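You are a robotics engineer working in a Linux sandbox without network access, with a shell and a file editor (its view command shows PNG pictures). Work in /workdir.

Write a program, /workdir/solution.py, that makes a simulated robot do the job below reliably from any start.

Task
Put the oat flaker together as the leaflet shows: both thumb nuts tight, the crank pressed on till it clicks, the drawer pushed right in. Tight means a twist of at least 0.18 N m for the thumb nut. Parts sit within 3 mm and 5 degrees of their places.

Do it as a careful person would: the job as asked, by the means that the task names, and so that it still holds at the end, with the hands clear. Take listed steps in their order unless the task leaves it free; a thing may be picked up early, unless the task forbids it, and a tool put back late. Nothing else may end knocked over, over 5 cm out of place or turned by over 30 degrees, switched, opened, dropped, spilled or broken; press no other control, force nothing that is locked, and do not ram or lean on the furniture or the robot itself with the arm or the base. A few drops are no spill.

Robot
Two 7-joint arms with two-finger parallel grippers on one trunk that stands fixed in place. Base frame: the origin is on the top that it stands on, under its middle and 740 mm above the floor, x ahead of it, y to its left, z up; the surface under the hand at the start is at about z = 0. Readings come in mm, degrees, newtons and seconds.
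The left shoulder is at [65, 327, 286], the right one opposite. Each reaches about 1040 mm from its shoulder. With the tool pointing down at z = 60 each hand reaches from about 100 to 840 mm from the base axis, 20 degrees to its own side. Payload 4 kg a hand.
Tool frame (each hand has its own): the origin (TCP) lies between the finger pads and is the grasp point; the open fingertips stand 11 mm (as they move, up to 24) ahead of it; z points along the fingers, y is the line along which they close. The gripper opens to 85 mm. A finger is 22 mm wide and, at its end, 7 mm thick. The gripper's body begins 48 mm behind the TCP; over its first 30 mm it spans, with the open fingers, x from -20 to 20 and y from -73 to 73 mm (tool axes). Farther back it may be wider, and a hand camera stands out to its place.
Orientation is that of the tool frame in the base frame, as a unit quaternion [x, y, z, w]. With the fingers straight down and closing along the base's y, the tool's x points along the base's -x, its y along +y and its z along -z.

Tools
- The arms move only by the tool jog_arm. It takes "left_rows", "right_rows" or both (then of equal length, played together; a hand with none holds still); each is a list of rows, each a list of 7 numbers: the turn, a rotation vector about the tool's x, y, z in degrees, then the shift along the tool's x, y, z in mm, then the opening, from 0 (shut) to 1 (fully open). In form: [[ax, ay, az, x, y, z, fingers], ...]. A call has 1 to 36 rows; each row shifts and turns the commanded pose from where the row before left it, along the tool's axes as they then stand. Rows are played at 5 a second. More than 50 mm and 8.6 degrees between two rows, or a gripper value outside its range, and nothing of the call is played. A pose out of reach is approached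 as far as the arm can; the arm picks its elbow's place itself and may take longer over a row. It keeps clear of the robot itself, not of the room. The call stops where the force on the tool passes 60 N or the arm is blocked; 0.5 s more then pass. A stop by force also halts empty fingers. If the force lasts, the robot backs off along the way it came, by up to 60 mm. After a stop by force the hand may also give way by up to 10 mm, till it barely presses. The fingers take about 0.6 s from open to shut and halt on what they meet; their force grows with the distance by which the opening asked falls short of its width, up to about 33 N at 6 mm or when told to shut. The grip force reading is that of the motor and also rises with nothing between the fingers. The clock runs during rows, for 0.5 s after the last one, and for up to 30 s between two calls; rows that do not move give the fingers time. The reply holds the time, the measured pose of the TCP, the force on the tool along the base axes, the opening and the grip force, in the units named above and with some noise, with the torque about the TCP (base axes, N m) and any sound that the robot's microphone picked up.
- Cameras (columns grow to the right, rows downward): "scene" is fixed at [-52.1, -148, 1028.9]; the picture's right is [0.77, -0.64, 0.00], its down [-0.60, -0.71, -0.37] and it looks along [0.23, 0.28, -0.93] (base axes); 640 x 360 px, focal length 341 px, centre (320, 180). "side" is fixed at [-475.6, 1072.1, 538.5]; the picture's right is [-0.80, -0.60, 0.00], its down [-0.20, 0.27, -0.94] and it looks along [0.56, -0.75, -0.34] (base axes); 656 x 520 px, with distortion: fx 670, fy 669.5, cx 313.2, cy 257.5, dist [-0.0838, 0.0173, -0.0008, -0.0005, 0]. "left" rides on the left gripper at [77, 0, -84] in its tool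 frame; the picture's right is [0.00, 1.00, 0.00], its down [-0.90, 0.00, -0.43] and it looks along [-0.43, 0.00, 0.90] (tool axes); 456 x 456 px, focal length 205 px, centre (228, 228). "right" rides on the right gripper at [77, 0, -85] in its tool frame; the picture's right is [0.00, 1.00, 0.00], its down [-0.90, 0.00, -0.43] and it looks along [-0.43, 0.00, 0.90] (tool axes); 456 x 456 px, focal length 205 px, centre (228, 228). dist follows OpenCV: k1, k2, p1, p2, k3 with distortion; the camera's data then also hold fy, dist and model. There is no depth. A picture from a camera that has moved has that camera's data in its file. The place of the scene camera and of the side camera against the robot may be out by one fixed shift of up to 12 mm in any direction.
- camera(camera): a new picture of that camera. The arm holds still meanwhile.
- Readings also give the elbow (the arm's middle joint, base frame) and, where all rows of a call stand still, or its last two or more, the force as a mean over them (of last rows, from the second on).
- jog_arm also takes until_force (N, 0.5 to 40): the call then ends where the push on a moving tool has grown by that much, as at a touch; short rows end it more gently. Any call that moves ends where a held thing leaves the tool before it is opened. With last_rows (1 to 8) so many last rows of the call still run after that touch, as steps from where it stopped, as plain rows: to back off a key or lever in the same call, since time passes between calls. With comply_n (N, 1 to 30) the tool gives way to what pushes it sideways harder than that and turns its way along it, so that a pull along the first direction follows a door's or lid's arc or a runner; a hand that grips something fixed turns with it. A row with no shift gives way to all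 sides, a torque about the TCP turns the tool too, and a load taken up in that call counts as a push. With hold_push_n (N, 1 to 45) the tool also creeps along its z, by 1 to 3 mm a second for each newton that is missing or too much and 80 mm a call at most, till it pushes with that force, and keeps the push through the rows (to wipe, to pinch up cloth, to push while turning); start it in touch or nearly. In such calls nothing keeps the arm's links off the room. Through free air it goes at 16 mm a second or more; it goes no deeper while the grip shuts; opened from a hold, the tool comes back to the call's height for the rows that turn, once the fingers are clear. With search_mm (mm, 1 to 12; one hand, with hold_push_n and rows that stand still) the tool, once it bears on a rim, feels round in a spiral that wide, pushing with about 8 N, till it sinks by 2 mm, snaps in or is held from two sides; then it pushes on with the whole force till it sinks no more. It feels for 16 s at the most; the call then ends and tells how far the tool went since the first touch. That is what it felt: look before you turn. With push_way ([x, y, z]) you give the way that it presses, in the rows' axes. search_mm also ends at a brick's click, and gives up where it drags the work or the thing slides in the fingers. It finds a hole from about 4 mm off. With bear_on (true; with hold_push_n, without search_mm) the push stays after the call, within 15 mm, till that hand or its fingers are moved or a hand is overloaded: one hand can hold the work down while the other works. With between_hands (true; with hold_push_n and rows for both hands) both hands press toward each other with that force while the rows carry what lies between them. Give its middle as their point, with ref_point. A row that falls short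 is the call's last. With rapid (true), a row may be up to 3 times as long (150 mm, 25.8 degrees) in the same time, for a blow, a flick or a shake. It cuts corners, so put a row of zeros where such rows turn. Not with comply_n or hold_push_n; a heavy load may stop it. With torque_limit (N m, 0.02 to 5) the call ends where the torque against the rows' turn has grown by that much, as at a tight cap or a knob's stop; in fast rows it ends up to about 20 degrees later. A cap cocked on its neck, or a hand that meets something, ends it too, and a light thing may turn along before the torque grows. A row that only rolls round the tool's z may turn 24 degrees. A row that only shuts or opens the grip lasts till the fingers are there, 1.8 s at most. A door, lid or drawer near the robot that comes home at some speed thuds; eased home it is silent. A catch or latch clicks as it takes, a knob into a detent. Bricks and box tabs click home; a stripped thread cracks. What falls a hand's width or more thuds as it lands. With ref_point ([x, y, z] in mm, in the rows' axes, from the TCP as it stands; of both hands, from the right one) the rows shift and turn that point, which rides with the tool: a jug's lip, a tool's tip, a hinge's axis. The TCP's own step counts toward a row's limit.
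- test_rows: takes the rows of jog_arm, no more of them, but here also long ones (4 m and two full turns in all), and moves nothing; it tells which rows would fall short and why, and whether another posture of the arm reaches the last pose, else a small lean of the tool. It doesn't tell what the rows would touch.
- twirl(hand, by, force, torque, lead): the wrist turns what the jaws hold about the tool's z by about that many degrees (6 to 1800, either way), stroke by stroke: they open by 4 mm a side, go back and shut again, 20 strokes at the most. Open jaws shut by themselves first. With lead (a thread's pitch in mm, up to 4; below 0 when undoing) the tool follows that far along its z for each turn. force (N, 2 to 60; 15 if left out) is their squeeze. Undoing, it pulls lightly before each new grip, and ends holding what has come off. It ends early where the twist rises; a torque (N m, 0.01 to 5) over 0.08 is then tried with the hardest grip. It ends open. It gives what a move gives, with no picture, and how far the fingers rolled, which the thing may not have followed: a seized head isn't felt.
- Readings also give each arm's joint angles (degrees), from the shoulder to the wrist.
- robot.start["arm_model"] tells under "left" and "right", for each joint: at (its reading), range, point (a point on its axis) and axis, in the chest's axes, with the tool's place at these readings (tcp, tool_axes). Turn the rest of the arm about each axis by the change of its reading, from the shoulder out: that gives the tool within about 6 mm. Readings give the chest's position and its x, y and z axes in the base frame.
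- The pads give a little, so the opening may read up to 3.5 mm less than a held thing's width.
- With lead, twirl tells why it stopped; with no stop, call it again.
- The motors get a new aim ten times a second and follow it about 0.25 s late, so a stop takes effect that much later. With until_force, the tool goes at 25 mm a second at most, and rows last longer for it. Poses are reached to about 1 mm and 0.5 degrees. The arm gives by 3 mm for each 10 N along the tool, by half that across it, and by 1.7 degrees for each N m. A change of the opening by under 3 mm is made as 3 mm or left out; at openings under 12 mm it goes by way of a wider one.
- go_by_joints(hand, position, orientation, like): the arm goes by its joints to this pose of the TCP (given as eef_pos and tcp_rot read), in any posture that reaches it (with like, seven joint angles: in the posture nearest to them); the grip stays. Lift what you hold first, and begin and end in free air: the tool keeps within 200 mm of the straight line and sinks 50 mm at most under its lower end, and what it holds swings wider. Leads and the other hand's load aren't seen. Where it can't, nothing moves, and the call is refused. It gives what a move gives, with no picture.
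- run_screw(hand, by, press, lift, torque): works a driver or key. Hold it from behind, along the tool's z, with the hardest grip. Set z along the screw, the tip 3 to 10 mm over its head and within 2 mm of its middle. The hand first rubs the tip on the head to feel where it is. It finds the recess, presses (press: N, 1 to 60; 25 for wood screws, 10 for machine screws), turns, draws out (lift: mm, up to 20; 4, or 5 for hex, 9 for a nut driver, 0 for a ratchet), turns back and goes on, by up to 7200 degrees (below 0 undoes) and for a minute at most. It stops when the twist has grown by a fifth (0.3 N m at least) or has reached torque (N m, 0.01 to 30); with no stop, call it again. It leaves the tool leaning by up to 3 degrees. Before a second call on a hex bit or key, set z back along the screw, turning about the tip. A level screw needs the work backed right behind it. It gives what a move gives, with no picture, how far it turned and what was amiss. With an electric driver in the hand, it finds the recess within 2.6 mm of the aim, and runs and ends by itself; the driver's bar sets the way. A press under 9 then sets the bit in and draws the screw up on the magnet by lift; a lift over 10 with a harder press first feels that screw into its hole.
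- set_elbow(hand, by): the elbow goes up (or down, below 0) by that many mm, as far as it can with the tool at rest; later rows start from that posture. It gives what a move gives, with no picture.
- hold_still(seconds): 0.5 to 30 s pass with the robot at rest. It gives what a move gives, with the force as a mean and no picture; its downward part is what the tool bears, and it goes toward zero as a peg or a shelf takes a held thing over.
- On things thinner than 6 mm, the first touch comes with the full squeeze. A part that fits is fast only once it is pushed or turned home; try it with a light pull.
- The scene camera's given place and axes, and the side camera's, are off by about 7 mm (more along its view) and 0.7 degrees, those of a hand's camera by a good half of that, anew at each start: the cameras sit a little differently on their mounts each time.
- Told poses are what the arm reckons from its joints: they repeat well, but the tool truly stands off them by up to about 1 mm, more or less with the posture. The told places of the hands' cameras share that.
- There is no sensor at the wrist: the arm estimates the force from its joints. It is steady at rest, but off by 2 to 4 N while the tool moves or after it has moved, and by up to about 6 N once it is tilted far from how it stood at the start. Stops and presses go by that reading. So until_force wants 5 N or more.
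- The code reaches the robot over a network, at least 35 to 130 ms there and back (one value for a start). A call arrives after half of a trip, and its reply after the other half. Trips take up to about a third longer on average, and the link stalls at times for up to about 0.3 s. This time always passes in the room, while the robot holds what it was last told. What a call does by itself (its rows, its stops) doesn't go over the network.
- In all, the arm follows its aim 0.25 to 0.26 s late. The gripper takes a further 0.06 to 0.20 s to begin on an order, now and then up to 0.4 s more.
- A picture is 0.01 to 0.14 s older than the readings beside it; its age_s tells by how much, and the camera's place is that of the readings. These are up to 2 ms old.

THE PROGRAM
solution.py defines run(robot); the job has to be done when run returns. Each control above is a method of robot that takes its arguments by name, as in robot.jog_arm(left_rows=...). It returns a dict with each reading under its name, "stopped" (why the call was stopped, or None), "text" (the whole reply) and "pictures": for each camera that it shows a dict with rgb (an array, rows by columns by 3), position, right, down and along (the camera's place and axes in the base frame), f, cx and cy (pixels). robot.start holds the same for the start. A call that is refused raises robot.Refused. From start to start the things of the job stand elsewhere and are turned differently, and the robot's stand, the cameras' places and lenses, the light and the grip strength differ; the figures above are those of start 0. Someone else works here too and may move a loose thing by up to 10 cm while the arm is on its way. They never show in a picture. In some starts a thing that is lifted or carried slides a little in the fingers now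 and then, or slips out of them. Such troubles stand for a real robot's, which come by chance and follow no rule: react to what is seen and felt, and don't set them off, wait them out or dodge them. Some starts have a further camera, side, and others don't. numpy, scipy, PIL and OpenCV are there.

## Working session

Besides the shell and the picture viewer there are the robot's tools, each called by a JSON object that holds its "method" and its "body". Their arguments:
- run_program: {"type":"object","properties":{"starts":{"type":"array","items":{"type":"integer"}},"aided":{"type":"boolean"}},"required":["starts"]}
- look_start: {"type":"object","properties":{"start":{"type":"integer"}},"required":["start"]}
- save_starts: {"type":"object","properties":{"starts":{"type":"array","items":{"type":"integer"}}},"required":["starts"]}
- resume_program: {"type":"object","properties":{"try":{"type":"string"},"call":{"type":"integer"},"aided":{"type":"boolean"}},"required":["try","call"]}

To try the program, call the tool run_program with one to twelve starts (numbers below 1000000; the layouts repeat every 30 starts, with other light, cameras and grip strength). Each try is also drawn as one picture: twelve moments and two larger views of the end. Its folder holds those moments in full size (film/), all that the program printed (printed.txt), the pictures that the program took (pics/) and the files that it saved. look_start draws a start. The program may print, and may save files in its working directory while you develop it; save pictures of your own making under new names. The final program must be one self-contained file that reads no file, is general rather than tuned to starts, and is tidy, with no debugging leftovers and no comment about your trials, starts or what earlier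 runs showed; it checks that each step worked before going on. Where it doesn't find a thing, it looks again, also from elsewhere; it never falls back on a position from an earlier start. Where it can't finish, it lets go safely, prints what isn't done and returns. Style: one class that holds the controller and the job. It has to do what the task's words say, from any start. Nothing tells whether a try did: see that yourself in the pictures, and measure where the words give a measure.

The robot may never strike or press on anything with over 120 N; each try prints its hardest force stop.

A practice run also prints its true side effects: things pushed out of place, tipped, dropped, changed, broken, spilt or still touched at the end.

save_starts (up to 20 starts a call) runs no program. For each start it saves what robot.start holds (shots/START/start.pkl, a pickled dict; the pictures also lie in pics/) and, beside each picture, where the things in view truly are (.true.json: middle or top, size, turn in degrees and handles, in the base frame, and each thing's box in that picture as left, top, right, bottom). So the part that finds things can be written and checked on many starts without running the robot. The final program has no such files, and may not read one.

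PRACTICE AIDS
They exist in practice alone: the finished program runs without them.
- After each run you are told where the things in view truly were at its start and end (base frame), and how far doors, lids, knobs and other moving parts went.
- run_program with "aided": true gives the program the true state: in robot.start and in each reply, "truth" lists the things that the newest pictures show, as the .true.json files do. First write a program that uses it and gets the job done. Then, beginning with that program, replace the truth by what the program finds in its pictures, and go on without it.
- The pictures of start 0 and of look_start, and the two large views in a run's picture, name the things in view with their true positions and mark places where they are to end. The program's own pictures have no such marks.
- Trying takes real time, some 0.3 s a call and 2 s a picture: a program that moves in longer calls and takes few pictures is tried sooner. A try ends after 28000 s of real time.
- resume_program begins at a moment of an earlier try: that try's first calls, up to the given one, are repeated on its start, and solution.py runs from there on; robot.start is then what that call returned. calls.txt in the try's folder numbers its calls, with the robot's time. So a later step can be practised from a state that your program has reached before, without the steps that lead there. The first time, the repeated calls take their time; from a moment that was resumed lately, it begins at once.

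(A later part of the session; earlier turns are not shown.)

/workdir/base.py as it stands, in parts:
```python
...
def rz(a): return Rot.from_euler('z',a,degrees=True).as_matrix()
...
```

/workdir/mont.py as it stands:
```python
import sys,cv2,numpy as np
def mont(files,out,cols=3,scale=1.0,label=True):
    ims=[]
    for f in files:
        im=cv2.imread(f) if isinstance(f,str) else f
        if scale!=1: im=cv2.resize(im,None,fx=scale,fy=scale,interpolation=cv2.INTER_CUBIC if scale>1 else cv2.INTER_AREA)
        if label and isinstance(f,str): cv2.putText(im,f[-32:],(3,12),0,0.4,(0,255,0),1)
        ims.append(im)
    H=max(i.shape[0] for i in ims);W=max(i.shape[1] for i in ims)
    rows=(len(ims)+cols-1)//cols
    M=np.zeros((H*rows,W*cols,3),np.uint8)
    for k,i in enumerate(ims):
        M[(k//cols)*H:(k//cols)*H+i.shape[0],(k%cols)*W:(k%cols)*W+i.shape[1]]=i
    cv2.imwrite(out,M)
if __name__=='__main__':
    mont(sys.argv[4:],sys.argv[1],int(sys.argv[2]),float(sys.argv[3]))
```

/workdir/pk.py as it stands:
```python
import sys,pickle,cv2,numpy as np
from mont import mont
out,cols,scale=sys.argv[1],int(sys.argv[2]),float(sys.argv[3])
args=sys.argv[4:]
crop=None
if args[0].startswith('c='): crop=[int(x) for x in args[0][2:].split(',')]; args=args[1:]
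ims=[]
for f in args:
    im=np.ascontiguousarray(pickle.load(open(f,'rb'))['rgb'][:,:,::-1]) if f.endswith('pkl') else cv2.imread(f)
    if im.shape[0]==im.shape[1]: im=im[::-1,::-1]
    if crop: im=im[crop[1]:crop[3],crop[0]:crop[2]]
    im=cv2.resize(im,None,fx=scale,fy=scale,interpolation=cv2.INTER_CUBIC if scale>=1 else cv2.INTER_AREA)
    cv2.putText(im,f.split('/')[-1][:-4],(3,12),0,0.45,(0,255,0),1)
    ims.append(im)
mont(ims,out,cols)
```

```bash
cd /workdir; cut -c1-200 runs/005_start3/printed.txt | sed 's/F \[.*t / t /' | head -42;  python pk.py tmp/b.png 3 1.75 c=60,110,396,456 runs/005_start3/fr_{00,01,02,03,06,07}.pkl
```

```text
move right [ 400 -330  300] err [-0.7 -0.3 -0.6] [-0.1 -0.2  0. ]  t 1.4 [-45.6, 10.1, -52.6, 101.1, 8.4, 72.7, 170.9]
move left [330 200 330] err [ 0.1  0.  -0.4] [ 0.  -0.2  0. ]  t 2.6 [-47.1, 1.3, -72.5, 102.0, 1.2, 77.4, 154.3]
move left [311.1  94.2 205.1] err [-0.9 -0.2 -0.4] [-0.3  0.1  0.1]  t 4.2 [1.9, 20.1, -52.7, 111.7, 18.4, 57.7, 105.0]
move left [347.5 101.9 198.6] err [1.  0.5 0.7] [ 0.2 -0.   0.3]  t 5.7 [-6.6, 39.6, -52.9, 94.0, 10.2, 75.4, 121.2]
move left [275.5  86.6 195.3] err [-0.6 -0.3  0.6] [-0.2 -0.  -0.3]  t 7.8 [39.2, 12.1, -37.4, 125.6, 41.8, 52.3, 63.3]
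move left [257.3  82.7 182.2] err [ 0.1 -0.4 -0.5] [0.5 0.  0.1]  t 9.0 [65.7, 19.7, -28.8, 130.8, 56.6, 61.5, 32.4]
move left [313.   91.6 205.1] err [0.2 0.  0.5] [-0.1 -0.2 -0.3]  t 11.2 [23.9, 14.1, -23.0, 112.2, 6.4, 55.0, 69.8]
move left [294.8  60.  195.3] err [-0.5 -0.1  0.3] [ 0.2 -0.1 -0. ]  t 12.8 [51.5, 25.5, -20.2, 103.7, 28.6, 71.8, 35.2]
move left [315.8  91.1 205.1] err [-0.1  0.9 -0.3] [-0.3 -0.  -0.2]  t 14.8 [29.9, 13.5, -15.0, 112.3, 3.7, 54.6, 31.1]
move left [324.8  49.  191.5] err [-0.5 -0.6 -0.6] [ 0.  -0.2  0.1]  t 16.3 [48.4, 38.0, -11.8, 83.4, 16.2, 88.4, 13.9]
move left [318.4  93.  205.1] err [0.9 0.3 0.3] [-0.  -0.  -0.1]  t 18.7 [38.4, 12.9, -4.6, 112.3, 1.4, 54.6, -13.8]
move left [318.9  95.8 205.1] err [-0.4 -0.8  0.1] [0.1 0.1 0.1]  t 20.5 [43.9, 12.5, 1.8, 112.9, 0.1, 54.4, -54.1]
move left [354.7 103.4 205.6] err [ 0.5  0.5 -0.3] [-0.4  0.1  0.2]  t 21.8 [29.8, 25.2, 4.0, 97.4, -14.4, 73.4, -31.7]
move left [317.   98.4 205.1] err [-0.3 -0.   0.7] [-0.   0.1 -0.1]  t 23.8 [56.7, 12.3, 17.4, 113.4, -3.9, 55.0, -97.5]
move left [314.2  98.9 205.1] err [-0.6  0.1 -0.6] [0.  0.  0.1]  t 25.6 [61.9, 12.4, 23.5, 114.0, -5.7, 55.0, -137.4]
move left [305.2 141.  191.5] err [ 1.2 -0.2  0.4] [ 0.2  0.1 -0.1]  t 27.6 [38.8, 2.6, 30.2, 139.0, -50.0, 39.1, -70.9]
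move left [314.2  98.9 205.1] err [-0.4  0.3  0.2] [-0.1  0.2  0.1]  t 29.6 [66.5, 12.8, 29.1, 113.9, -7.0, 55.5, -136.0]
move left [323.   96.4 214.2] err [-0.9 -0.  -0.2] [-0.1 -0.1  0. ]  t 32.6 [52.2, 11.9, 12.6, 111.9, -2.8, 56.2, -48.3]
move left [316.4  87.  214.2] err [-0.  -0.4 -0.6] [ 0.3 -0.   0.3]  t 35.6 [42.9, 12.3, -0.5, 111.3, 0.2, 56.0, 36.8]
move left [285.7  95.  259.5] err [-0.1  0.3 -0.5] [ 0.3  0.1 -0.1]  t 38.9 [31.5, 6.4, -15.4, 109.4, 1.3, 64.4, 132.5]
move left [330 330 300] err [ 0.  -0.2  1.2] [-0.1 -0.  -0.1]  t 41.4 [40.4, -5.9, 37.3, 112.2, 3.5, 73.0, 175.4]
move left [292.5 348.  142.7] err [-0.8  0.2 -0.4] [0.  0.5 0. ]  t 43.9 [127.3, -28.4, 118.3, 126.4, 26.1, 59.1, 153.2]
move left [342.3 368.   68.6] err [-0.2  0.4  0.1] [-0.3 -0.1 -0.3]  t 45.2 [140.2, -48.1, 131.5, 113.2, 35.3, 65.1, 149.4]
move left [262.3 338.   78.6] err [ 0.1 -0.2  1.1] [-0.1 -0.4 -0.1]  t 46.3 [139.2, -41.3, 128.8, 128.4, 33.1, 55.9, 143.7]
move left [318.7 368.   72.2] err [-6.6 -3.9  0.1] [ 0.6  5.2 -0. ]  t 48.2 [141.6, -22.1, 150.5, 144.7, 39.3, 14.7, 153.1]
move left [279.2 368.2 106.1] err [-0.8 -0.8  0. ] [ 0.  -0.4 -0.2]  t 50.2 [134.4, -13.3, 145.0, 143.6, 17.1, 26.5, 130.7]
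move left [279.  372.5  97. ] err [0.2 0.3 0.4] [-0.1  0.2  0.1]  t 52.0 [138.7, -14.9, 152.1, 143.8, 15.8, 24.1, 89.8]
move left [282.4 338.9  94.4] err [ 0.1  0.2 -0.5] [ 0.2 -0.1  0.1]  t 53.9 [175.3, -22.4, 153.7, 139.9, 44.8, 39.6, 19.4]
move left [244.5 318.   97. ] err [10.4  5.3 -0.5] [ 3.7 -4.4 21.1]  t 57.0 [175.1, -13.1, 172.4, 145.1, 13.7, 26.1, 6.1]
move left [279.6 318.   90. ] err [ 0.1  0.1 -0.5] [-0.4  0.1 -0.4]  t 58.6 [161.5, -35.0, 157.3, 120.7, 12.6, 57.2, -13.9]
move left [309.6 368.   90. ] err [0.  1.1 0.6] [-0.1 -0.3  0.1]  t 59.6 [148.9, -39.7, 147.9, 114.5, 22.0, 64.0, -15.6]
move left [279.  363.5  97. ] err [ 0.8 -0.8  0.3] [-0.3  0.1 -0.1]  t 62.6 [143.7, -14.3, 153.4, 144.5, 17.5, 23.2, -95.8]
move left [279.  398.6  90. ] err [-0.2  0.1 -0.2] [0.1 0.1 0.4]  t 64.2 [97.7, -37.4, 134.2, 132.3, 5.1, 39.5, -55.6]
move left [279.  376.2 124.2] err [ 0.  -0.2 -0.3] [ 0.2  0.3 -0.3]  t 65.7 [128.9, -9.8, 141.1, 141.5, 13.1, 31.6, -88.9]
move left [286.1 363.9 124.2] err [0.1 0.2 0.2] [-0.1 -0.   0. ]  t 69.6 [107.4, -21.1, 105.9, 141.5, 34.4, 37.2, 1.2]
move left [249.7 368.  169.5] err [-0.5  0.7 -0.2] [ 0.3 -0.3  0.1]  t 74.0 [105.2, -58.4, 57.6, 140.8, 46.1, 82.9, 107.4]
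move right [ 335.5 -325.   133.7] err [-0.1 -1.   0.2] [-0.1  0.  -0. ]  t 75.4 [-32.4, 29.7, -44.9, 117.4, 20.5, 58.3, 155.2]
move right [ 403.3 -360.    59.6] err [ 0.1  0.  -0.2] [ 0.   0.3 -0.1]  t 76.9 [-26.2, 50.3, -36.6, 98.7, 26.9, 68.2, 157.5]
move right [ 351.3 -250.    47.6] err [ 0.1 -0.1 -0. ] [ 0.4 -0.3 -0. ]  t 78.2 [-14.6, 48.9, -38.9, 108.5, 24.1, 58.3, 142.5]
move right [ 315.9 -250.    62.2] err [10.9  0.8 -4.4] [-0.1 15.1  0.2]  t 80.2 [18.7, 23.7, -1.9, 145.0, 59.8, 4.7, 99.9]
move right [ 302.3 -362.    81.6] err [ 0.5 -0.6  0.7] [-0.1 -0.2 -0.1]  t 82.4 [-35.4, 41.8, -43.8, 117.9, 28.4, 60.5, 152.6]
move right [ 370.  -351.3   79. ] err [-5.8 -0.   0.3] [-1.6  1.6  6.8]  t 85.8 [-42.0, 96.0, -117.7, 127.8, 75.3, 117.4, 175.2]
```

View /workdir/tmp/b.png

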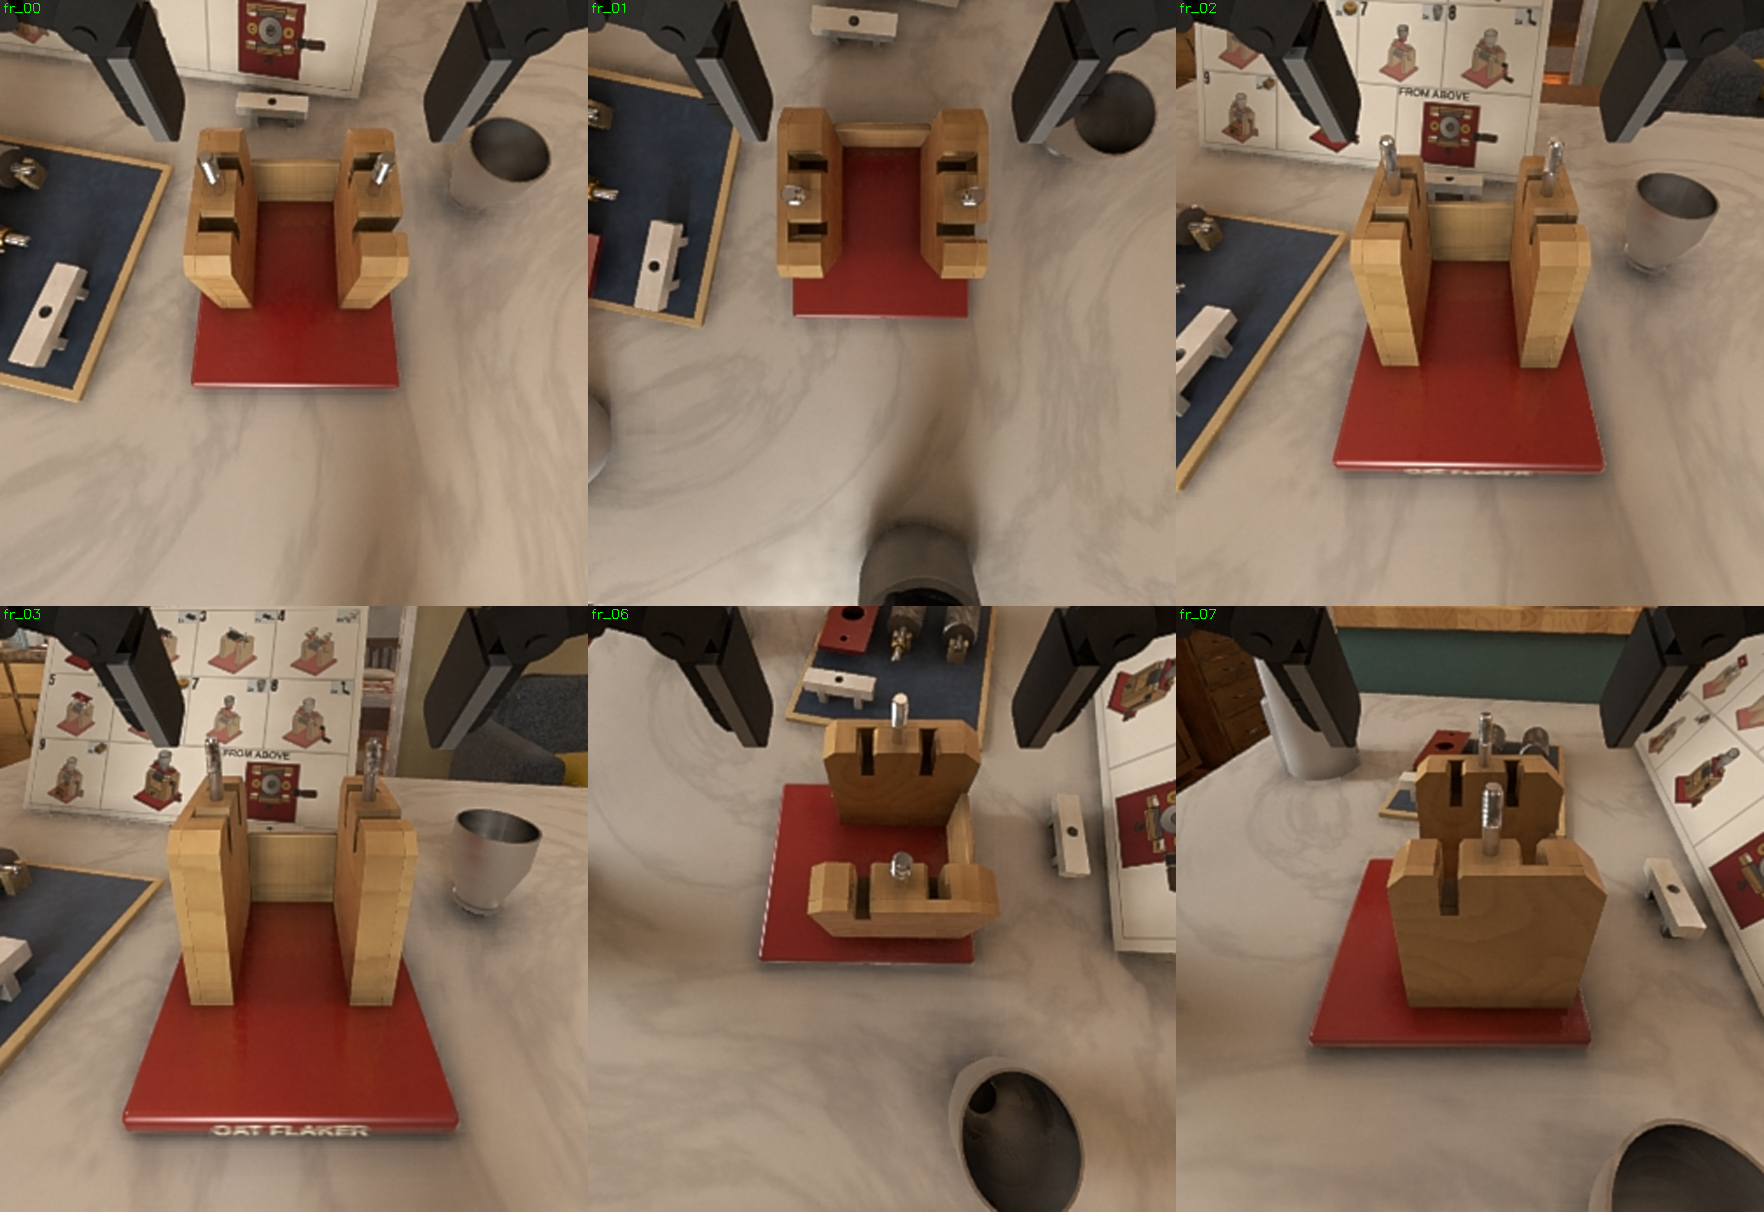

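```bash
cd /workdir; python pk.py tmp/b.png 3 1.9 c=60,110,396,400 runs/005_start3/rb_{00,01,02,06,08,11}.pkl; python pk.py tmp/a.png 3 1.9 c=60,110,396,400 runs/005_start3/hb_{00,01,03,04,11,12}.pkl
```

```text
(no output)
```

View /workdir/tmp/b.png

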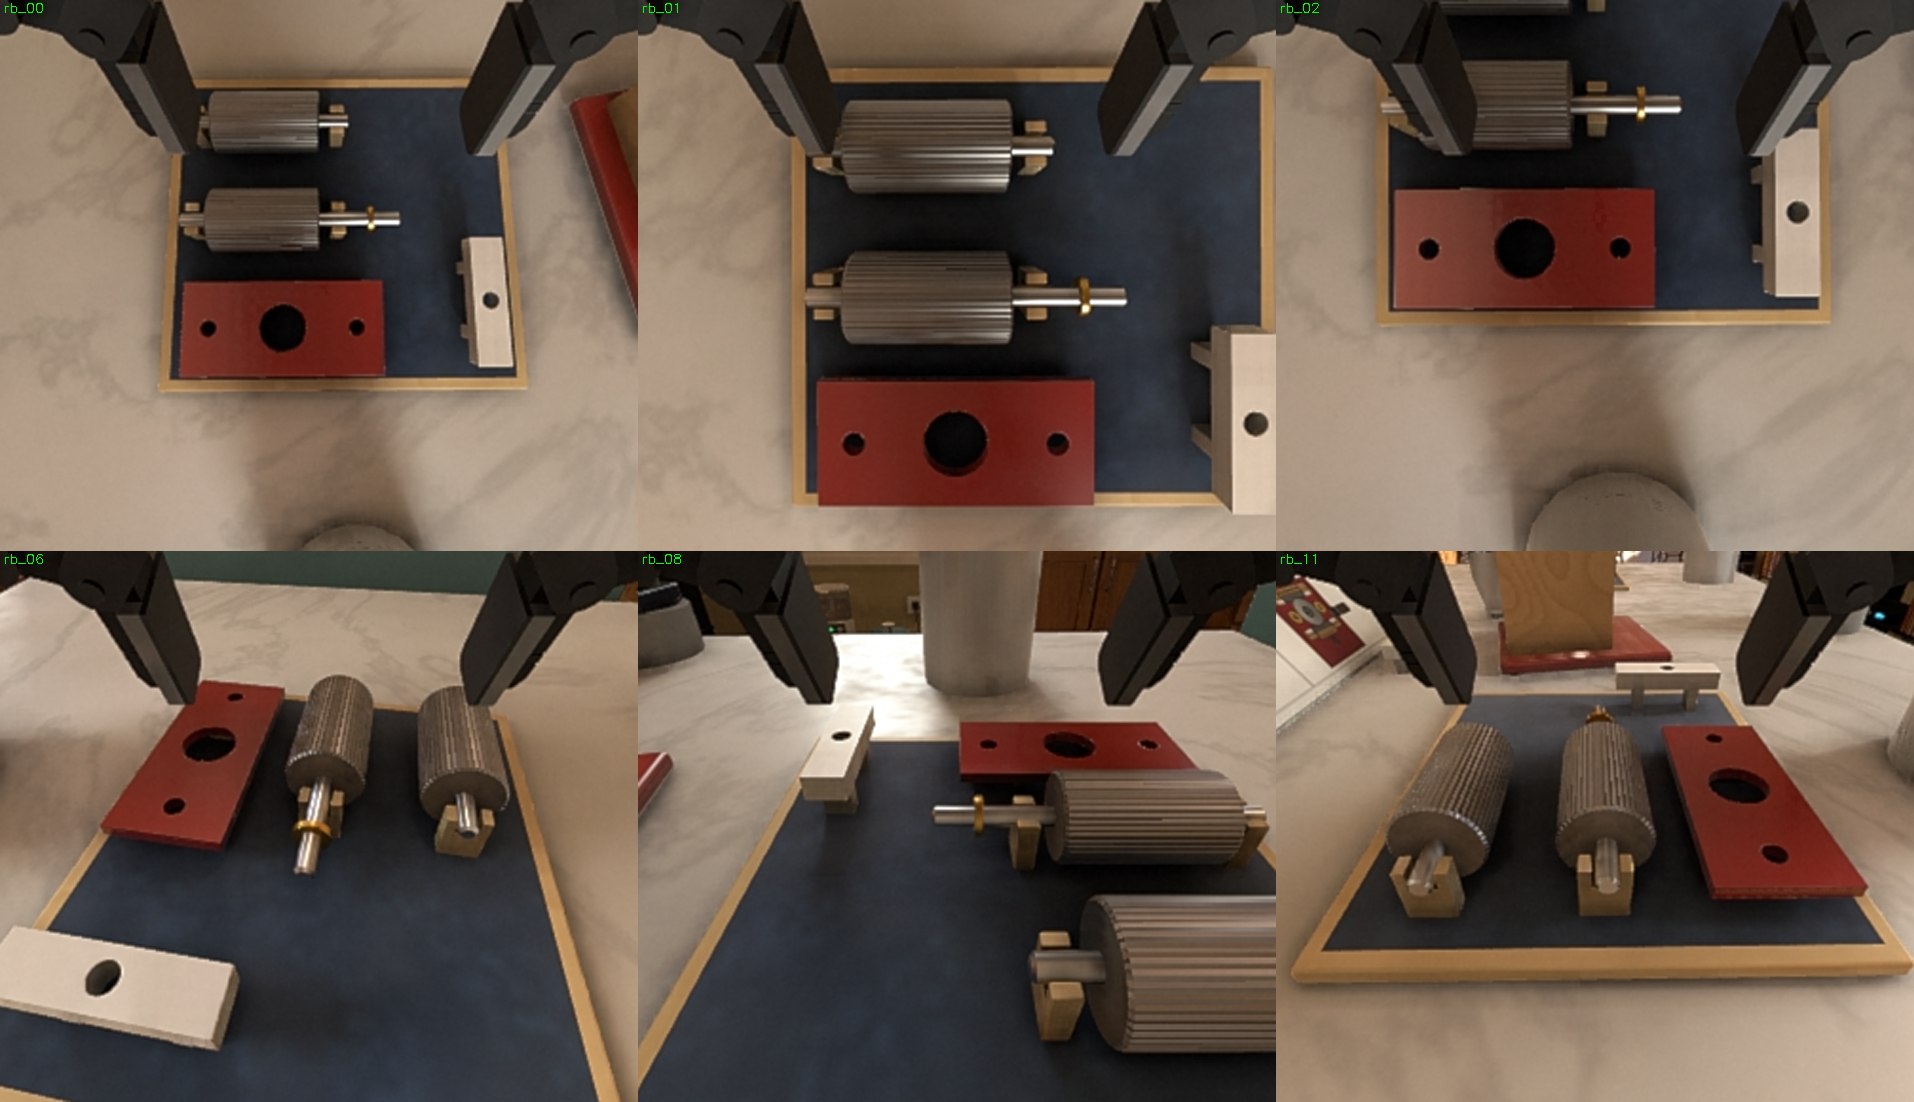

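View /workdir/tmp/a.png

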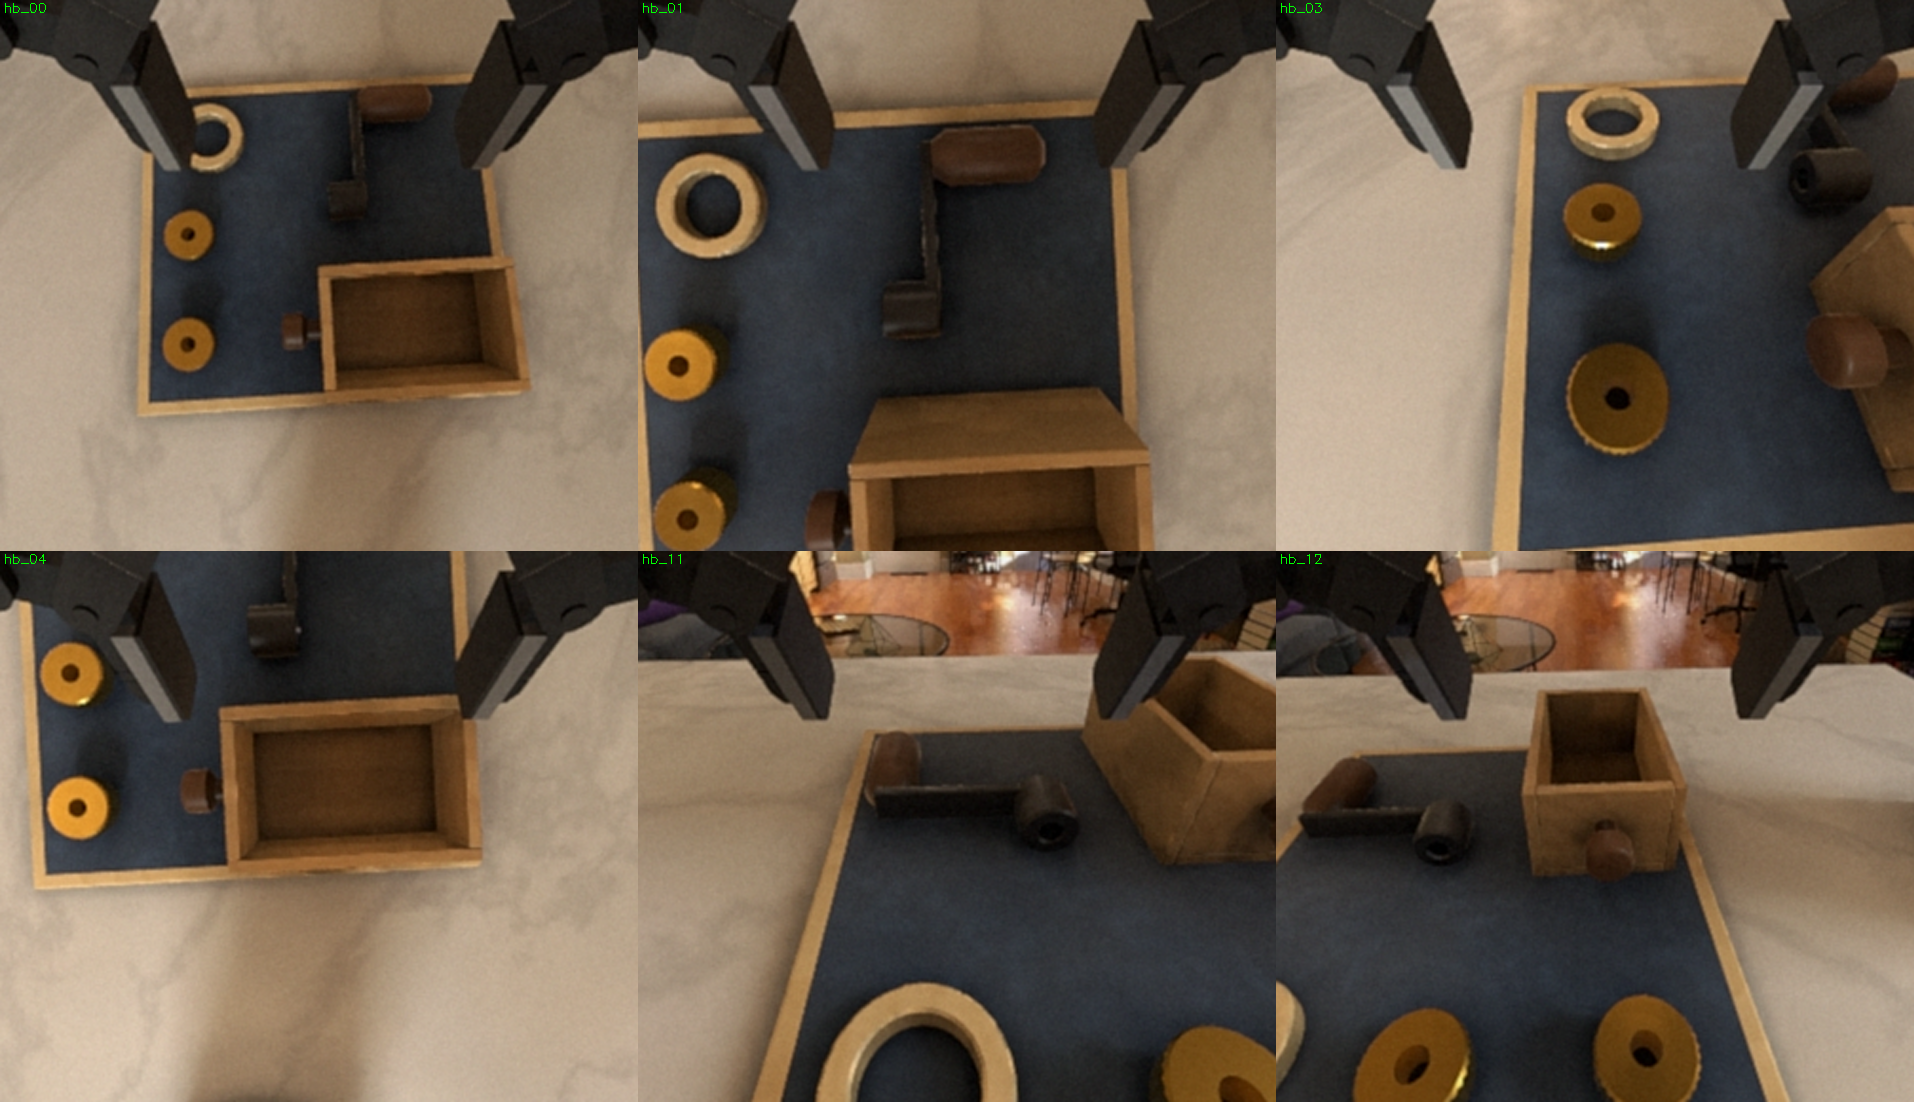

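```bash
cd /workdir; python - <<'E'
import json,glob,pickle,numpy as np,collections
from scipy.spatial.transform import Rotation as Rot
S=collections.defaultdict(set)
for s in range(30):
    for f in glob.glob(f'shots/{s}/pics/*.true.json'):
        for x in json.load(open(f))['things']: S[x['name']].add(tuple(x['size']))
    d=pickle.load(open(f'shots/{s}/start.pkl','rb'))
    o=[]
    for h in('left','right'):
        p=d['pictures'][h];R=Rot.from_quat(d[h+'_tcp_rot']).as_matrix()
        o.append(f"{np.round(d[h+'_eef_pos']).astype(int)} j{np.round(d[h+'_joint angles']).astype(int)[[0,1,2,6]]} cam{np.round(R.T@(p['position']-d[h+'_eef_pos']))} f{p['f']} b{np.round(np.array(d['arm_model'][h]['point'][0])+d['chest position'])[:2]}")
    sc=d['pictures']['scene']
    print(s,*o,np.round(sc['position']),sc['f'],sc['rgb'].shape[:2],'side' in d['pictures'] and 'S' or '', 'dist' in sc and 'D' or '')
print(S)
E
```

```text
0 [433 328 348] j[120 -34  83 143] cam[ 77.  -0. -84.] f205.3 b[ 60. 330.] [ 444 -116  287] j[  7  22 -33 140] cam[ 77.  -0. -85.] f205.3 b[  60. -330.] [ -52. -148. 1029.] 341.2 (360, 640) S 
1 [445 114 293] j[  3  24 -39 137] cam[ 77.  -0. -84.] f205.3 b[ 60. 330.] [ 474 -267  353] j[-35  31 -76 143] cam[ 77.  -0. -85.] f205.3 b[  60. -330.] [ -15.  114. 1062.] 317.5 (360, 640) S 
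2 [462 287 357] j[-42  32 -83 142] cam[ 77.  -0. -84.] f205.3 b[ 60. 330.] [364 -96 362] j[ 22  11 -20 139] cam[ 77.  -0. -85.] f205.3 b[  60. -330.] [  89.  145. 1454.] 494.5 (360, 640) S 
3 [416 196 318] j[-26  21 -65 140] cam[ 77.  -0. -84.] f205.3 b[ 60. 330.] [ 494 -226  316] j[-18  26 -50 149] cam[ 77.  -0. -85.] f205.3 b[  60. -330.] [-103.   38. 1074.] 494.5 (360, 640) S 
4 [424 179 354] j[ -5  14 -36 149] cam[ 77.  -0. -83.] f205.3 b[ 60. 330.] [ 427 -169  320] j[ -1  16 -33 148] cam[ 77.  -0. -85.] f205.3 b[  60. -330.] [ 192.   43. 1124.] 494.5 (360, 640) S 
5 [428 168 284] j[ -4  18 -37 145] cam[ 77.  -1. -83.] f205.3 b[ 60. 330.] [ 384 -254  348] j[124 -30  76 131] cam[ 77.   0. -85.] f205.3 b[  60. -330.] [ 186.  -74. 1193.] 494.5 (360, 640) S 
6 [472 380 372] j[  36   20   64 -154] cam[ 77.   0. -83.] f205.3 b[ 60. 330.] [ 362 -105  360] j[ 18  10 -23 139] cam[ 77.   0. -84.] f205.3 b[  60. -330.] [ 349. -186. 1489.] 475.3 (360, 640) S 
7 [441 131 321] j[  1  21 -39 140] cam[ 77.  -0. -84.] f205.3 b[ 60. 330.] [ 425 -178  324] j[-17  19 -54 142] cam[ 77.  -0. -85.] f205.3 b[  60. -330.] [ -87.   -6. 1041.] 494.5 (360, 640) S 
8 [457  48 385] j[ 36  24   2 146] cam[ 77.  -0. -84.] f205.3 b[ 60. 330.] [ 462 -286  324] j[-41  31 -78 143] cam[ 77.   0. -85.] f205.3 b[  60. -330.] [-180. -228. 1406.] 494.5 (360, 640) S 
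9 [342 158 369] j[ 12   3 -20 148] cam[ 77.  -0. -84.] f205.3 b[ 60. 330.] [ 359 -113  374] j[ 17   9 -23 140] cam[ 77.   0. -85.] f205.3 b[  60. -330.] [   4.  -64. 1071.] 389.8 (360, 640) S 
10 [424 178 331] j[ -6  15 -38 148] cam[ 77.  -0. -84.] f205.3 b[ 60. 330.] [ 406 -216  346] j[-31  16 -63 147] cam[ 74.   0. -77.] f205.3 b[  60. -330.] [-236. -124. 1369.] 494.5 (360, 640) S 
11 [415 352 381] j[116 -37  73 141] cam[ 77.  -0. -84.] f205.3 b[ 60. 330.] [456 -61 366] j[ 27  24 -12 142] cam[ 77.  -0. -85.] f205.3 b[  60. -330.] [ 2.000e+00 -1.000e+00  1.086e+03] 336.1 (360, 640) S 
12 [383 254 328] j[-52  22 -87 141] cam[ 77.  -0. -83.] f205.3 b[ 60. 330.] [ 435 -148  294] j[ -2  20 -39 141] cam[ 77.   0. -85.] f205.3 b[  60. -330.] [-226.  -46. 1403.] 494.5 (360, 640) S 
13 [491 233 285] j[-27  34 -67 139] cam[ 77.  -0. -83.] f205.3 b[ 60. 330.] [ 416 -198  351] j[-12  13 -41 151] cam[ 77.   0. -85.] f205.3 b[  60. -330.] [ -53. -190. 1068.] 381.1 (360, 640) S 
14 [362 102 358] j[ 22  10 -19 140] cam[ 77.  -0. -84.] f205.3 b[ 60. 330.] [ 350 -138  384] j[ 13   6 -22 144] cam[ 77.   0. -85.] f205.3 b[  60. -330.] [ -30. -123. 1083.] 379.0 (360, 640) S 
15 [487 346 299] j[-46  34 -73 152] cam[ 77.  -0. -84.] f205.3 b[ 60. 330.] [455 -68 281] j[ 18  26 -24 138] cam[ 77.  -0. -85.] f205.3 b[  60. -330.] [ -86.  246. 1026.] 494.5 (360, 640) S 
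16 [440 136 310] j[  4  20 -33 143] cam[ 77.  -0. -84.] f205.3 b[ 60. 330.] [ 496 -221  294] j[-18  28 -50 147] cam[ 77.   0. -85.] f205.3 b[  60. -330.] [ 100.   62. 1070.] 440.4 (360, 640) S 
17 [354 126 383] j[ 12   7 -27 142] cam[ 75.  -0. -80.] f205.3 b[ 60. 330.] [ 435 -148  286] j[ -3  21 -40 141] cam[ 77.   0. -85.] f205.3 b[  60. -330.] [ -56.  -59. 1065.] 489.6 (360, 640) S 
18 [438 140 284] j[  2  21 -34 142] cam[ 77.  -0. -84.] f205.3 b[ 60. 330.] [ 422 -184  353] j[ -9  14 -41 148] cam[ 78.   0. -84.] f205.3 b[  60. -330.] [ -53.   73. 1080.] 494.5 (360, 640) S 
19 [458  48 380] j[ 30  25 -10 142] cam[ 77.  -0. -84.] f205.3 b[ 60. 330.] [ 359 -288  356] j[112 -31  67 133] cam[ 77.   0. -85.] f205.3 b[  60. -330.] [  27. -349. 1029.] 413.9 (360, 640) S Traceback (most recent call last):
  File "<stdin>", line 6, in <module>
KeyError: 'size'
```

```bash
cd /workdir; python - <<'E'
import json,glob,pickle,numpy as np,collections
from scipy.spatial.transform import Rotation as Rot
S=collections.defaultdict(set)
for s in range(30):
    for f in glob.glob(f'shots/{s}/pics/*.true.json'):
        for x in json.load(open(f))['things']:
            if 'size' in x: S[x['name']].add(tuple(x['size']))
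            else: print(s,x)
    d=pickle.load(open(f'shots/{s}/start.pkl','rb'))
    o=[]
    if s<20: continue
    for h in('left','right'):
        p=d['pictures'][h];R=Rot.from_quat(d[h+'_tcp_rot']).as_matrix()
        o.append(f"{np.round(d[h+'_eef_pos']).astype(int)} j{np.round(d[h+'_joint angles']).astype(int)[[0,1,2,6]]} cam{np.round(R.T@(p['position']-d[h+'_eef_pos']))} ")
    sc=d['pictures']['scene']
    print(s,*o,np.round(sc['position']))
print(dict(S))
for s in (10,17):
    d=pickle.load(open(f'shots/{s}/start.pkl','rb'))
    for h in('left','right'): p=d['pictures'][h];print({k:v for k,v in p.items() if k!='rgb'})
E
python mont.py tmp/a.png 3 0.9 shots/{13,16,20,21,25,27}/pics/000_scene.png
```

```text
20 {'name': 'dish cloth', 'centre': [18.0, 1017.0, 162.0], 'corners': [[-51.0, 941.0, 161.0], [100.0, 951.0, 161.0], [86.0, 1090.0, 161.0], [-65.0, 1079.0, 161.0]], 'top_z': 170.0, 'own_corners': [[-65.0, 1079.0, 161.0], [-64.0, 1076.0, 163.0], [87.0, 1089.0, 162.0], [86.0, 1090.0, 161.0]], 'lies_open': 0.52, 'box': [-21, 335, 82, 382]}
20 {'name': 'arepa press lid', 'centre': [424.0, 1080.0, 330.0], 'handles': [[482.0, 1085.0, 462.0]], 'moves': 'turns', 'axis': [-0.09, 1.0, 0.0], 'pivot': [381.0, 1076.0, 208.0], 'now': 110.0, 'shut_open': [0.0, 110.0], 'box': [-38, 213, -18, 280]}
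20 {'name': 'dish cloth', 'centre': [18.0, 1017.0, 162.0], 'corners': [[-51.0, 941.0, 161.0], [100.0, 951.0, 161.0], [86.0, 1090.0, 161.0], [-65.0, 1079.0, 161.0]], 'top_z': 170.0, 'own_corners': [[-65.0, 1079.0, 161.0], [-64.0, 1076.0, 163.0], [87.0, 1089.0, 162.0], [86.0, 1090.0, 161.0]], 'lies_open': 0.52}
20 {'name': 'arepa press lid', 'centre': [424.0, 1080.0, 330.0], 'handles': [[482.0, 1085.0, 462.0]], 'moves': 'turns', 'axis': [-0.09, 1.0, 0.0], 'pivot': [381.0, 1076.0, 208.0], 'now': 110.0, 'shut_open': [0.0, 110.0]}
20 {'name': 'dish cloth', 'centre': [18.0, 1017.0, 162.0], 'corners': [[-51.0, 941.0, 161.0], [100.0, 951.0, 161.0], [86.0, 1090.0, 161.0], [-65.0, 1079.0, 161.0]], 'top_z': 170.0, 'own_corners': [[-65.0, 1079.0, 161.0], [-64.0, 1076.0, 163.0], [87.0, 1089.0, 162.0], [86.0, 1090.0, 161.0]], 'lies_open': 0.52}
20 {'name': 'arepa press lid', 'centre': [424.0, 1080.0, 330.0], 'handles': [[482.0, 1085.0, 462.0]], 'moves': 'turns', 'axis': [-0.09, 1.0, 0.0], 'pivot': [381.0, 1076.0, 208.0], 'now': 110.0, 'shut_open': [0.0, 110.0]}
20 {'name': 'dish cloth', 'centre': [18.0, 1017.0, 162.0], 'corners': [[-51.0, 941.0, 161.0], [100.0, 951.0, 161.0], [86.0, 1090.0, 161.0], [-65.0, 1079.0, 161.0]], 'top_z': 170.0, 'own_corners': [[-65.0, 1079.0, 161.0], [-64.0, 1076.0, 163.0], [87.0, 1089.0, 162.0], [86.0, 1090.0, 161.0]], 'lies_open': 0.52, 'box': [414, 0, 456, 89]}
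20 {'name': 'arepa press lid', 'centre': [424.0, 1080.0, 330.0], 'handles': [[482.0, 1085.0, 462.0]], 'moves': 'turns', 'axis': [-0.09, 1.0, 0.0], 'pivot': [381.0, 1076.0, 208.0], 'now': 110.0, 'shut_open': [0.0, 110.0]}
20 [209 782 298] j[-54  24  28 -98] cam[ 77.   0. -84.]  [370  67 383] j[ 36  30 -33 117] cam[ 77.  -0. -85.]  [ 108.  -30. 1138.]
21 [456 535 346] j[  -3   20   36 -142] cam[ 77.  -0. -84.]  [372  51 255] j[ 52  27   2 130] cam[ 77.   0. -84.]  [ -62.   -9. 1098.]
22 [431 160 367] j[ -3  17 -38 146] cam[ 77.  -0. -83.]  [ 420 -188  318] j[-20  18 -55 143] cam[ 78.  -0. -84.]  [-123.   38. 1043.]
23 [452  80 281] j[ 20  24 -19 141] cam[ 77.  -0. -84.]  [ 543 -362  283] j[  33   35   65 -149] cam[ 77.  -0. -85.]  [ -54.   52. 1058.]
24 [388 247 344] j[124 -27  81 134] cam[ 77.  -0. -84.]  [364 -95 359] j[ 23  11 -18 139] cam[ 77.  -0. -85.]  [   8.   40. 1077.]
25 [443 444 344] j[  20   14   48 -151] cam[ 77.  -0. -84.]  [376   8 384] j[ 47  21   0 133] cam[ 77.  -0. -85.]  [ -42. -108. 1062.]
26 [467 277 308] j[-40  38 -84 136] cam[ 77.   0. -84.]  [ 444 -120  287] j[  9  21 -28 142] cam[ 77.   0. -85.]  [  65.   76. 1104.]
27 [406 505 285] j[  -1   13   33 -145] cam[ 77.  -0. -83.]  [375  30 329] j[ 49  23   1 132] cam[ 77.  -0. -85.]  [ 141.  -38. 1069.]
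28 [441 133 323] j[  5  19 -32 143] cam[ 77.  -0. -84.]  [ 424 -178  363] j[-12  16 -48 145] cam[ 78.   0. -85.]  [-204.   32. 1407.]
29 [463 284 329] j[-42  38 -89 135] cam[ 77.  -0. -84.]  [364 -96 355] j[ 20  11 -21 138] cam[ 77.  -0. -85.]  [ 201.   18. 1095.]
{'oat flaker frame': {(150.0, 160.0, 156.0)}, 'short roller': {(36.0, 36.0, 99.0)}, 'long roller': {(36.0, 36.0, 128.0)}, 'bearing block': {(18.0, 68.0, 30.0)}, 'roller cover': {(114.0, 52.0, 6.0)}, 'oat hopper': {(58.0, 58.0, 78.0)}, 'oat drawer': {(62.0, 115.0, 46.0)}, 'thumb nut': {(28.0, 28.0, 17.0)}, 'flaker crank': {(22.0, 82.0, 66.0)}, 'oat flaker leaflet': {(420.0, 193.0, 265.0)}, 'hopper board': {(220.0, 200.0, 17.0)}, 'roller board': {(220.0, 200.0, 31.0)}, 'arepa press': {(190.0, 282.0, 40.0)}}
{'position': array([347.2, 177.7, 414.6]), 'right': array([-5.0e-04,  1.0e+00, -1.1e-03]), 'down': array([9.021e-01, 9.000e-04, 4.315e-01]), 'along': array([ 4.315e-01, -8.000e-04, -9.021e-01]), 'f': 205.3, 'cx': 228.0, 'cy': 228.0, 'age_s': 0.03}
{'position': array([ 332. , -216.8,  423.6]), 'right': array([-3.e-04,  1.e+00,  1.e-04]), 'down': array([9.024e-01, 2.000e-04, 4.308e-01]), 'along': array([ 4.308e-01,  2.000e-04, -9.024e-01]), 'f': 205.3, 'cx': 228.0, 'cy': 228.0, 'age_s': 0.021}
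{'position': array([279. , 126.2, 462.5]), 'right': array([ 6.e-04,  1.e+00, -1.e-03]), 'down': array([ 9.029e-01, -1.000e-04,  4.298e-01]), 'along': array([ 0.4298, -0.0011, -0.9029]), 'f': 205.3, 'cx': 228.0, 'cy': 228.0, 'age_s': 0.029}
{'position': array([ 357.8, -148.5,  371. ]), 'right': array([ 5.e-04,  1.e+00, -9.e-04]), 'down': array([ 0.9024, -0.    ,  0.4309]), 'along': array([ 4.309e-01, -9.000e-04, -9.024e-01]), 'f': 205.3, 'cx': 228.0, 'cy': 228.0, 'age_s': 0.017}
```

View /workdir/tmp/a.png

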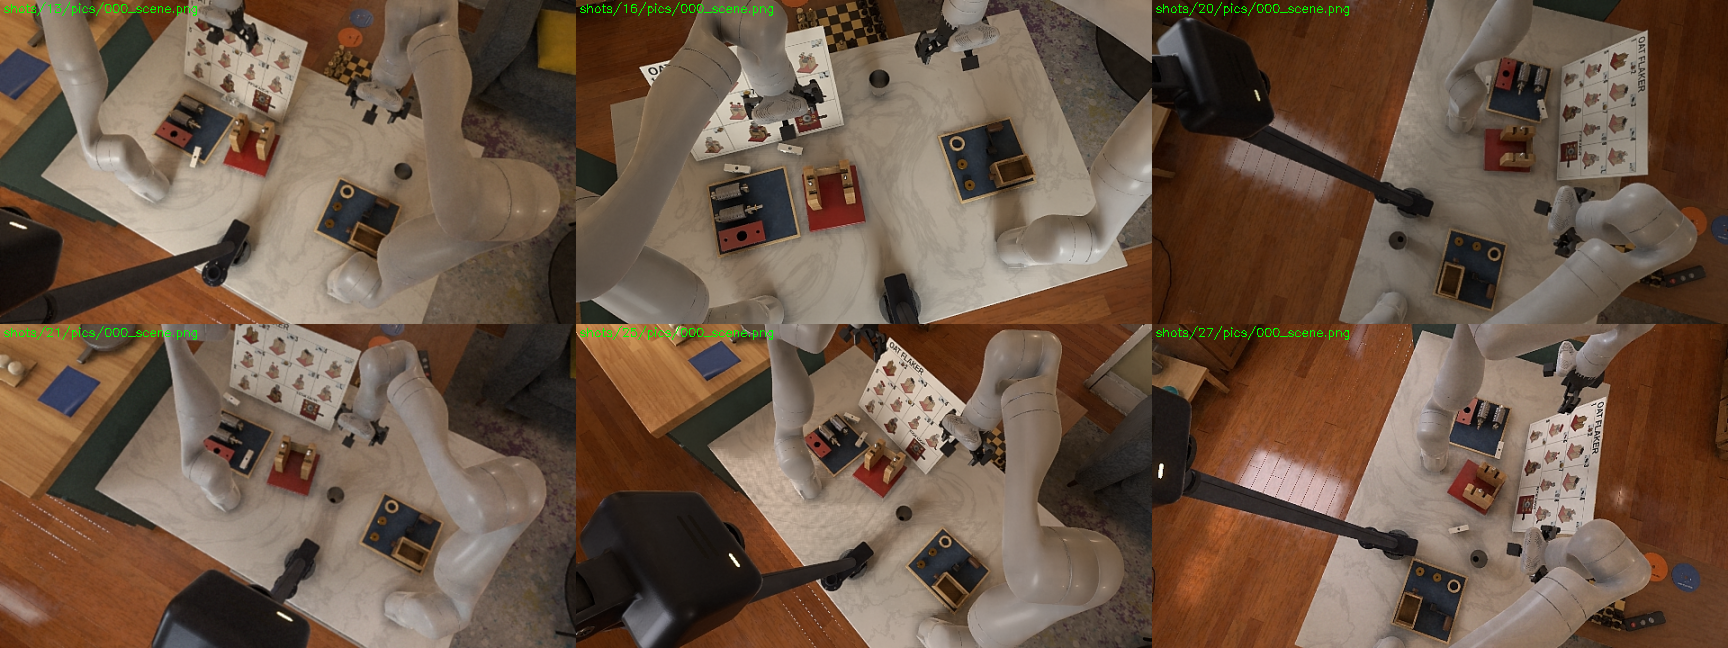

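```bash
cd /workdir; cat > meas.py <<'E'
import numpy as np, cv2, pickle, glob
from scipy.spatial.transform import Rotation as Rot
from scipy.optimize import least_squares
from base import rz,ry,rx
def load(f): return pickle.load(open(f,'rb'))
def cam(p,d=None):
    R=Rot.from_matrix(np.array([p['right'],p['down'],p['along']]).T).as_matrix(); c=np.array(p['position'],float)
    if d is not None:
        c=c+R@d[:3]; R=R@Rot.from_rotvec(d[3:6],degrees=True).as_matrix()
    return c,R
def proj(p,d,X):
    c,R=cam(p,d); q=(X-c)@R
    return q[...,:2]/q[...,2:]*p['f']+[p['cx']-.5,p['cy']-.5]
def ortho(p,d,o,ex,ey,xr,yr,s=6,grid=10,gain=1):
    xs=np.arange(xr[0],xr[1],1/s);ys=np.arange(yr[1],yr[0],-1/s)
    X=np.array(o)+xs[None,:,None]*np.array(ex)+ys[:,None,None]*np.array(ey)
    uv=proj(p,d,X).astype(np.float32)
    im=cv2.remap(np.ascontiguousarray(p['rgb'][:,:,::-1]),uv[...,0],uv[...,1],cv2.INTER_CUBIC)
    im=(255*np.clip(im/255*gain,0,1)).astype(np.uint8)
    ov=im.copy()
    for x in range(int(np.ceil(xr[0]/grid)*grid),xr[1],grid):
        u=int(round((x-xr[0])*s));cv2.line(ov,(u,0),(u,im.shape[0]),(0,255,0),1);cv2.putText(im,str(x),(u+1,10),0,.35,(0,255,255),1)
    for y in range(int(np.ceil(yr[0]/grid)*grid),yr[1],grid):
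        v=int(round((yr[1]-y)*s));cv2.line(ov,(0,v),(im.shape[1],v),(0,255,0),1);cv2.putText(im,str(y),(1,v-1),0,.35,(0,255,255),1)
    return cv2.addWeighted(im,.7,ov,.3,0)
def calib(files):
    P=[load(f) for f in files]
    sift=cv2.SIFT_create(contrastThreshold=0.01)
    K=[]
    for p in P:
        g=cv2.resize(cv2.cvtColor(p['rgb'],cv2.COLOR_RGB2GRAY),None,fx=2,fy=2,interpolation=cv2.INTER_CUBIC)
        m=np.zeros_like(g);m[:520]=255
        k,de=sift.detectAndCompute(g,m); K.append((np.array([x.pt for x in k])/2-0.375,de))
    M=[]
    for i in range(len(P)):
        for j in range(i):
            if np.linalg.norm(P[i]['position']-P[j]['position'])>260: continue
            mm=[a for a,b in cv2.BFMatcher().knnMatch(K[i][1],K[j][1],k=2) if a.distance<.7*b.distance]
            if len(mm)>8: M.append((i,j,K[i][0][[a.queryIdx for a in mm]],K[j][0][[a.trainIdx for a in mm]]))
    def res(d):
        out=[]
        for i,j,a,b in M:
            ci,Ri=cam(P[i],d);cj,Rj=cam(P[j],d)
            ra=np.c_[(a-227.5)/205.3,np.ones(len(a))]@Ri.T;rb=np.c_[(b-227.5)/205.3,np.ones(len(a))]@Rj.T
            t=cj-ci;n=np.cross(t,ra);n/=np.linalg.norm(n,axis=1)[:,None]+1e-9
            out.append((n*rb).sum(1)*205.3)
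        return np.concatenate(out)
    d=np.zeros(6)
    for sc in(3,1,.4): d=least_squares(res,d,loss='cauchy',f_scale=sc).x
    r=res(d);print(len(r),np.round(d,2),np.median(abs(r)))
    return d
if __name__=='__main__':
    R='runs/005_start3/'
    dl=calib(sorted(glob.glob(R+'fr_*.pkl')+glob.glob(R+'rb_*.pkl')))
    calib(sorted(glob.glob(R+'fr_*.pkl')));calib(sorted(glob.glob(R+'rb_*.pkl')))
    dr=calib(sorted(glob.glob(R+'h[bo]_*.pkl')))
    np.save('tmp/d3.npy',[dl,dr])
    for h,pat in(('left','[fr][rb]_*'),('right','h[bo]_*')):
        o=[]
        for f in sorted(glob.glob(R+pat+'.pkl')):
            p=load(f);Rt=Rot.from_quat(p['read'][h+'_tcp_rot']).as_matrix();c,Rc=cam(p)
            o.append([*(Rt.T@(c-p['read'][h+'_eef_pos'])),*(Rt.T@Rc)[:,2]])
        print(h,np.round(np.median(o,0),4),np.round(np.std(o,0),3))
E
python meas.py
```

```text
12830 [ 4.15 -0.2  -7.31  0.16 -0.13 -0.17] 5.332496868845531
7962 [ 3.91  0.14 -8.03  0.22 -0.08 -0.22] 1.114505466346666
3317 [ 4.46 -0.98 -7.4  -0.05 -0.21 -0.05] 18.71539949346404
2688 [ 2.74  4.25 -7.62  0.27 -0.1   0.04] 3.302973068051908
left [ 7.71153e+01 -1.50500e-01 -8.36199e+01 -4.30700e-01 -4.00000e-04
  9.02500e-01] [0.18  0.214 0.154 0.002 0.001 0.001]
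right [ 7.73002e+01 -1.00100e-01 -8.46530e+01 -4.31300e-01 -7.00000e-04
  9.02200e-01] [0.215 0.228 0.227 0.001 0.001 0.001]
```

```bash
cd /workdir; cat > tmp/o.py <<'E'
import sys; sys.path.insert(0,'.')
from meas import *; from mont import mont
R='runs/005_start3/'; dl,dr=np.load('tmp/d3.npy')
Rf=rz(-78); o=np.array([300,95,0.]); ex,ey,ez=Rf.T
ims=[ortho(load(R+'fr_01.pkl'),dl,o+ez*122,ex,ey,(-70,70),(-40,80),6),
 ortho(load(R+'fr_07.pkl'),dl,o+ex*57,ey,ez,(-50,90),(40,160),6),
 ortho(load(R+'fr_03.pkl'),dl,o+ey*20,ex,ez,(-70,70),(40,160),6),
 ortho(load(R+'fr_02.pkl'),dl,o+ez*12,ex,ey,(-85,85),(-90,50),5)]
mont(ims,'tmp/a.png',2)
E
python tmp/o.py
```

```text
(no output)
```

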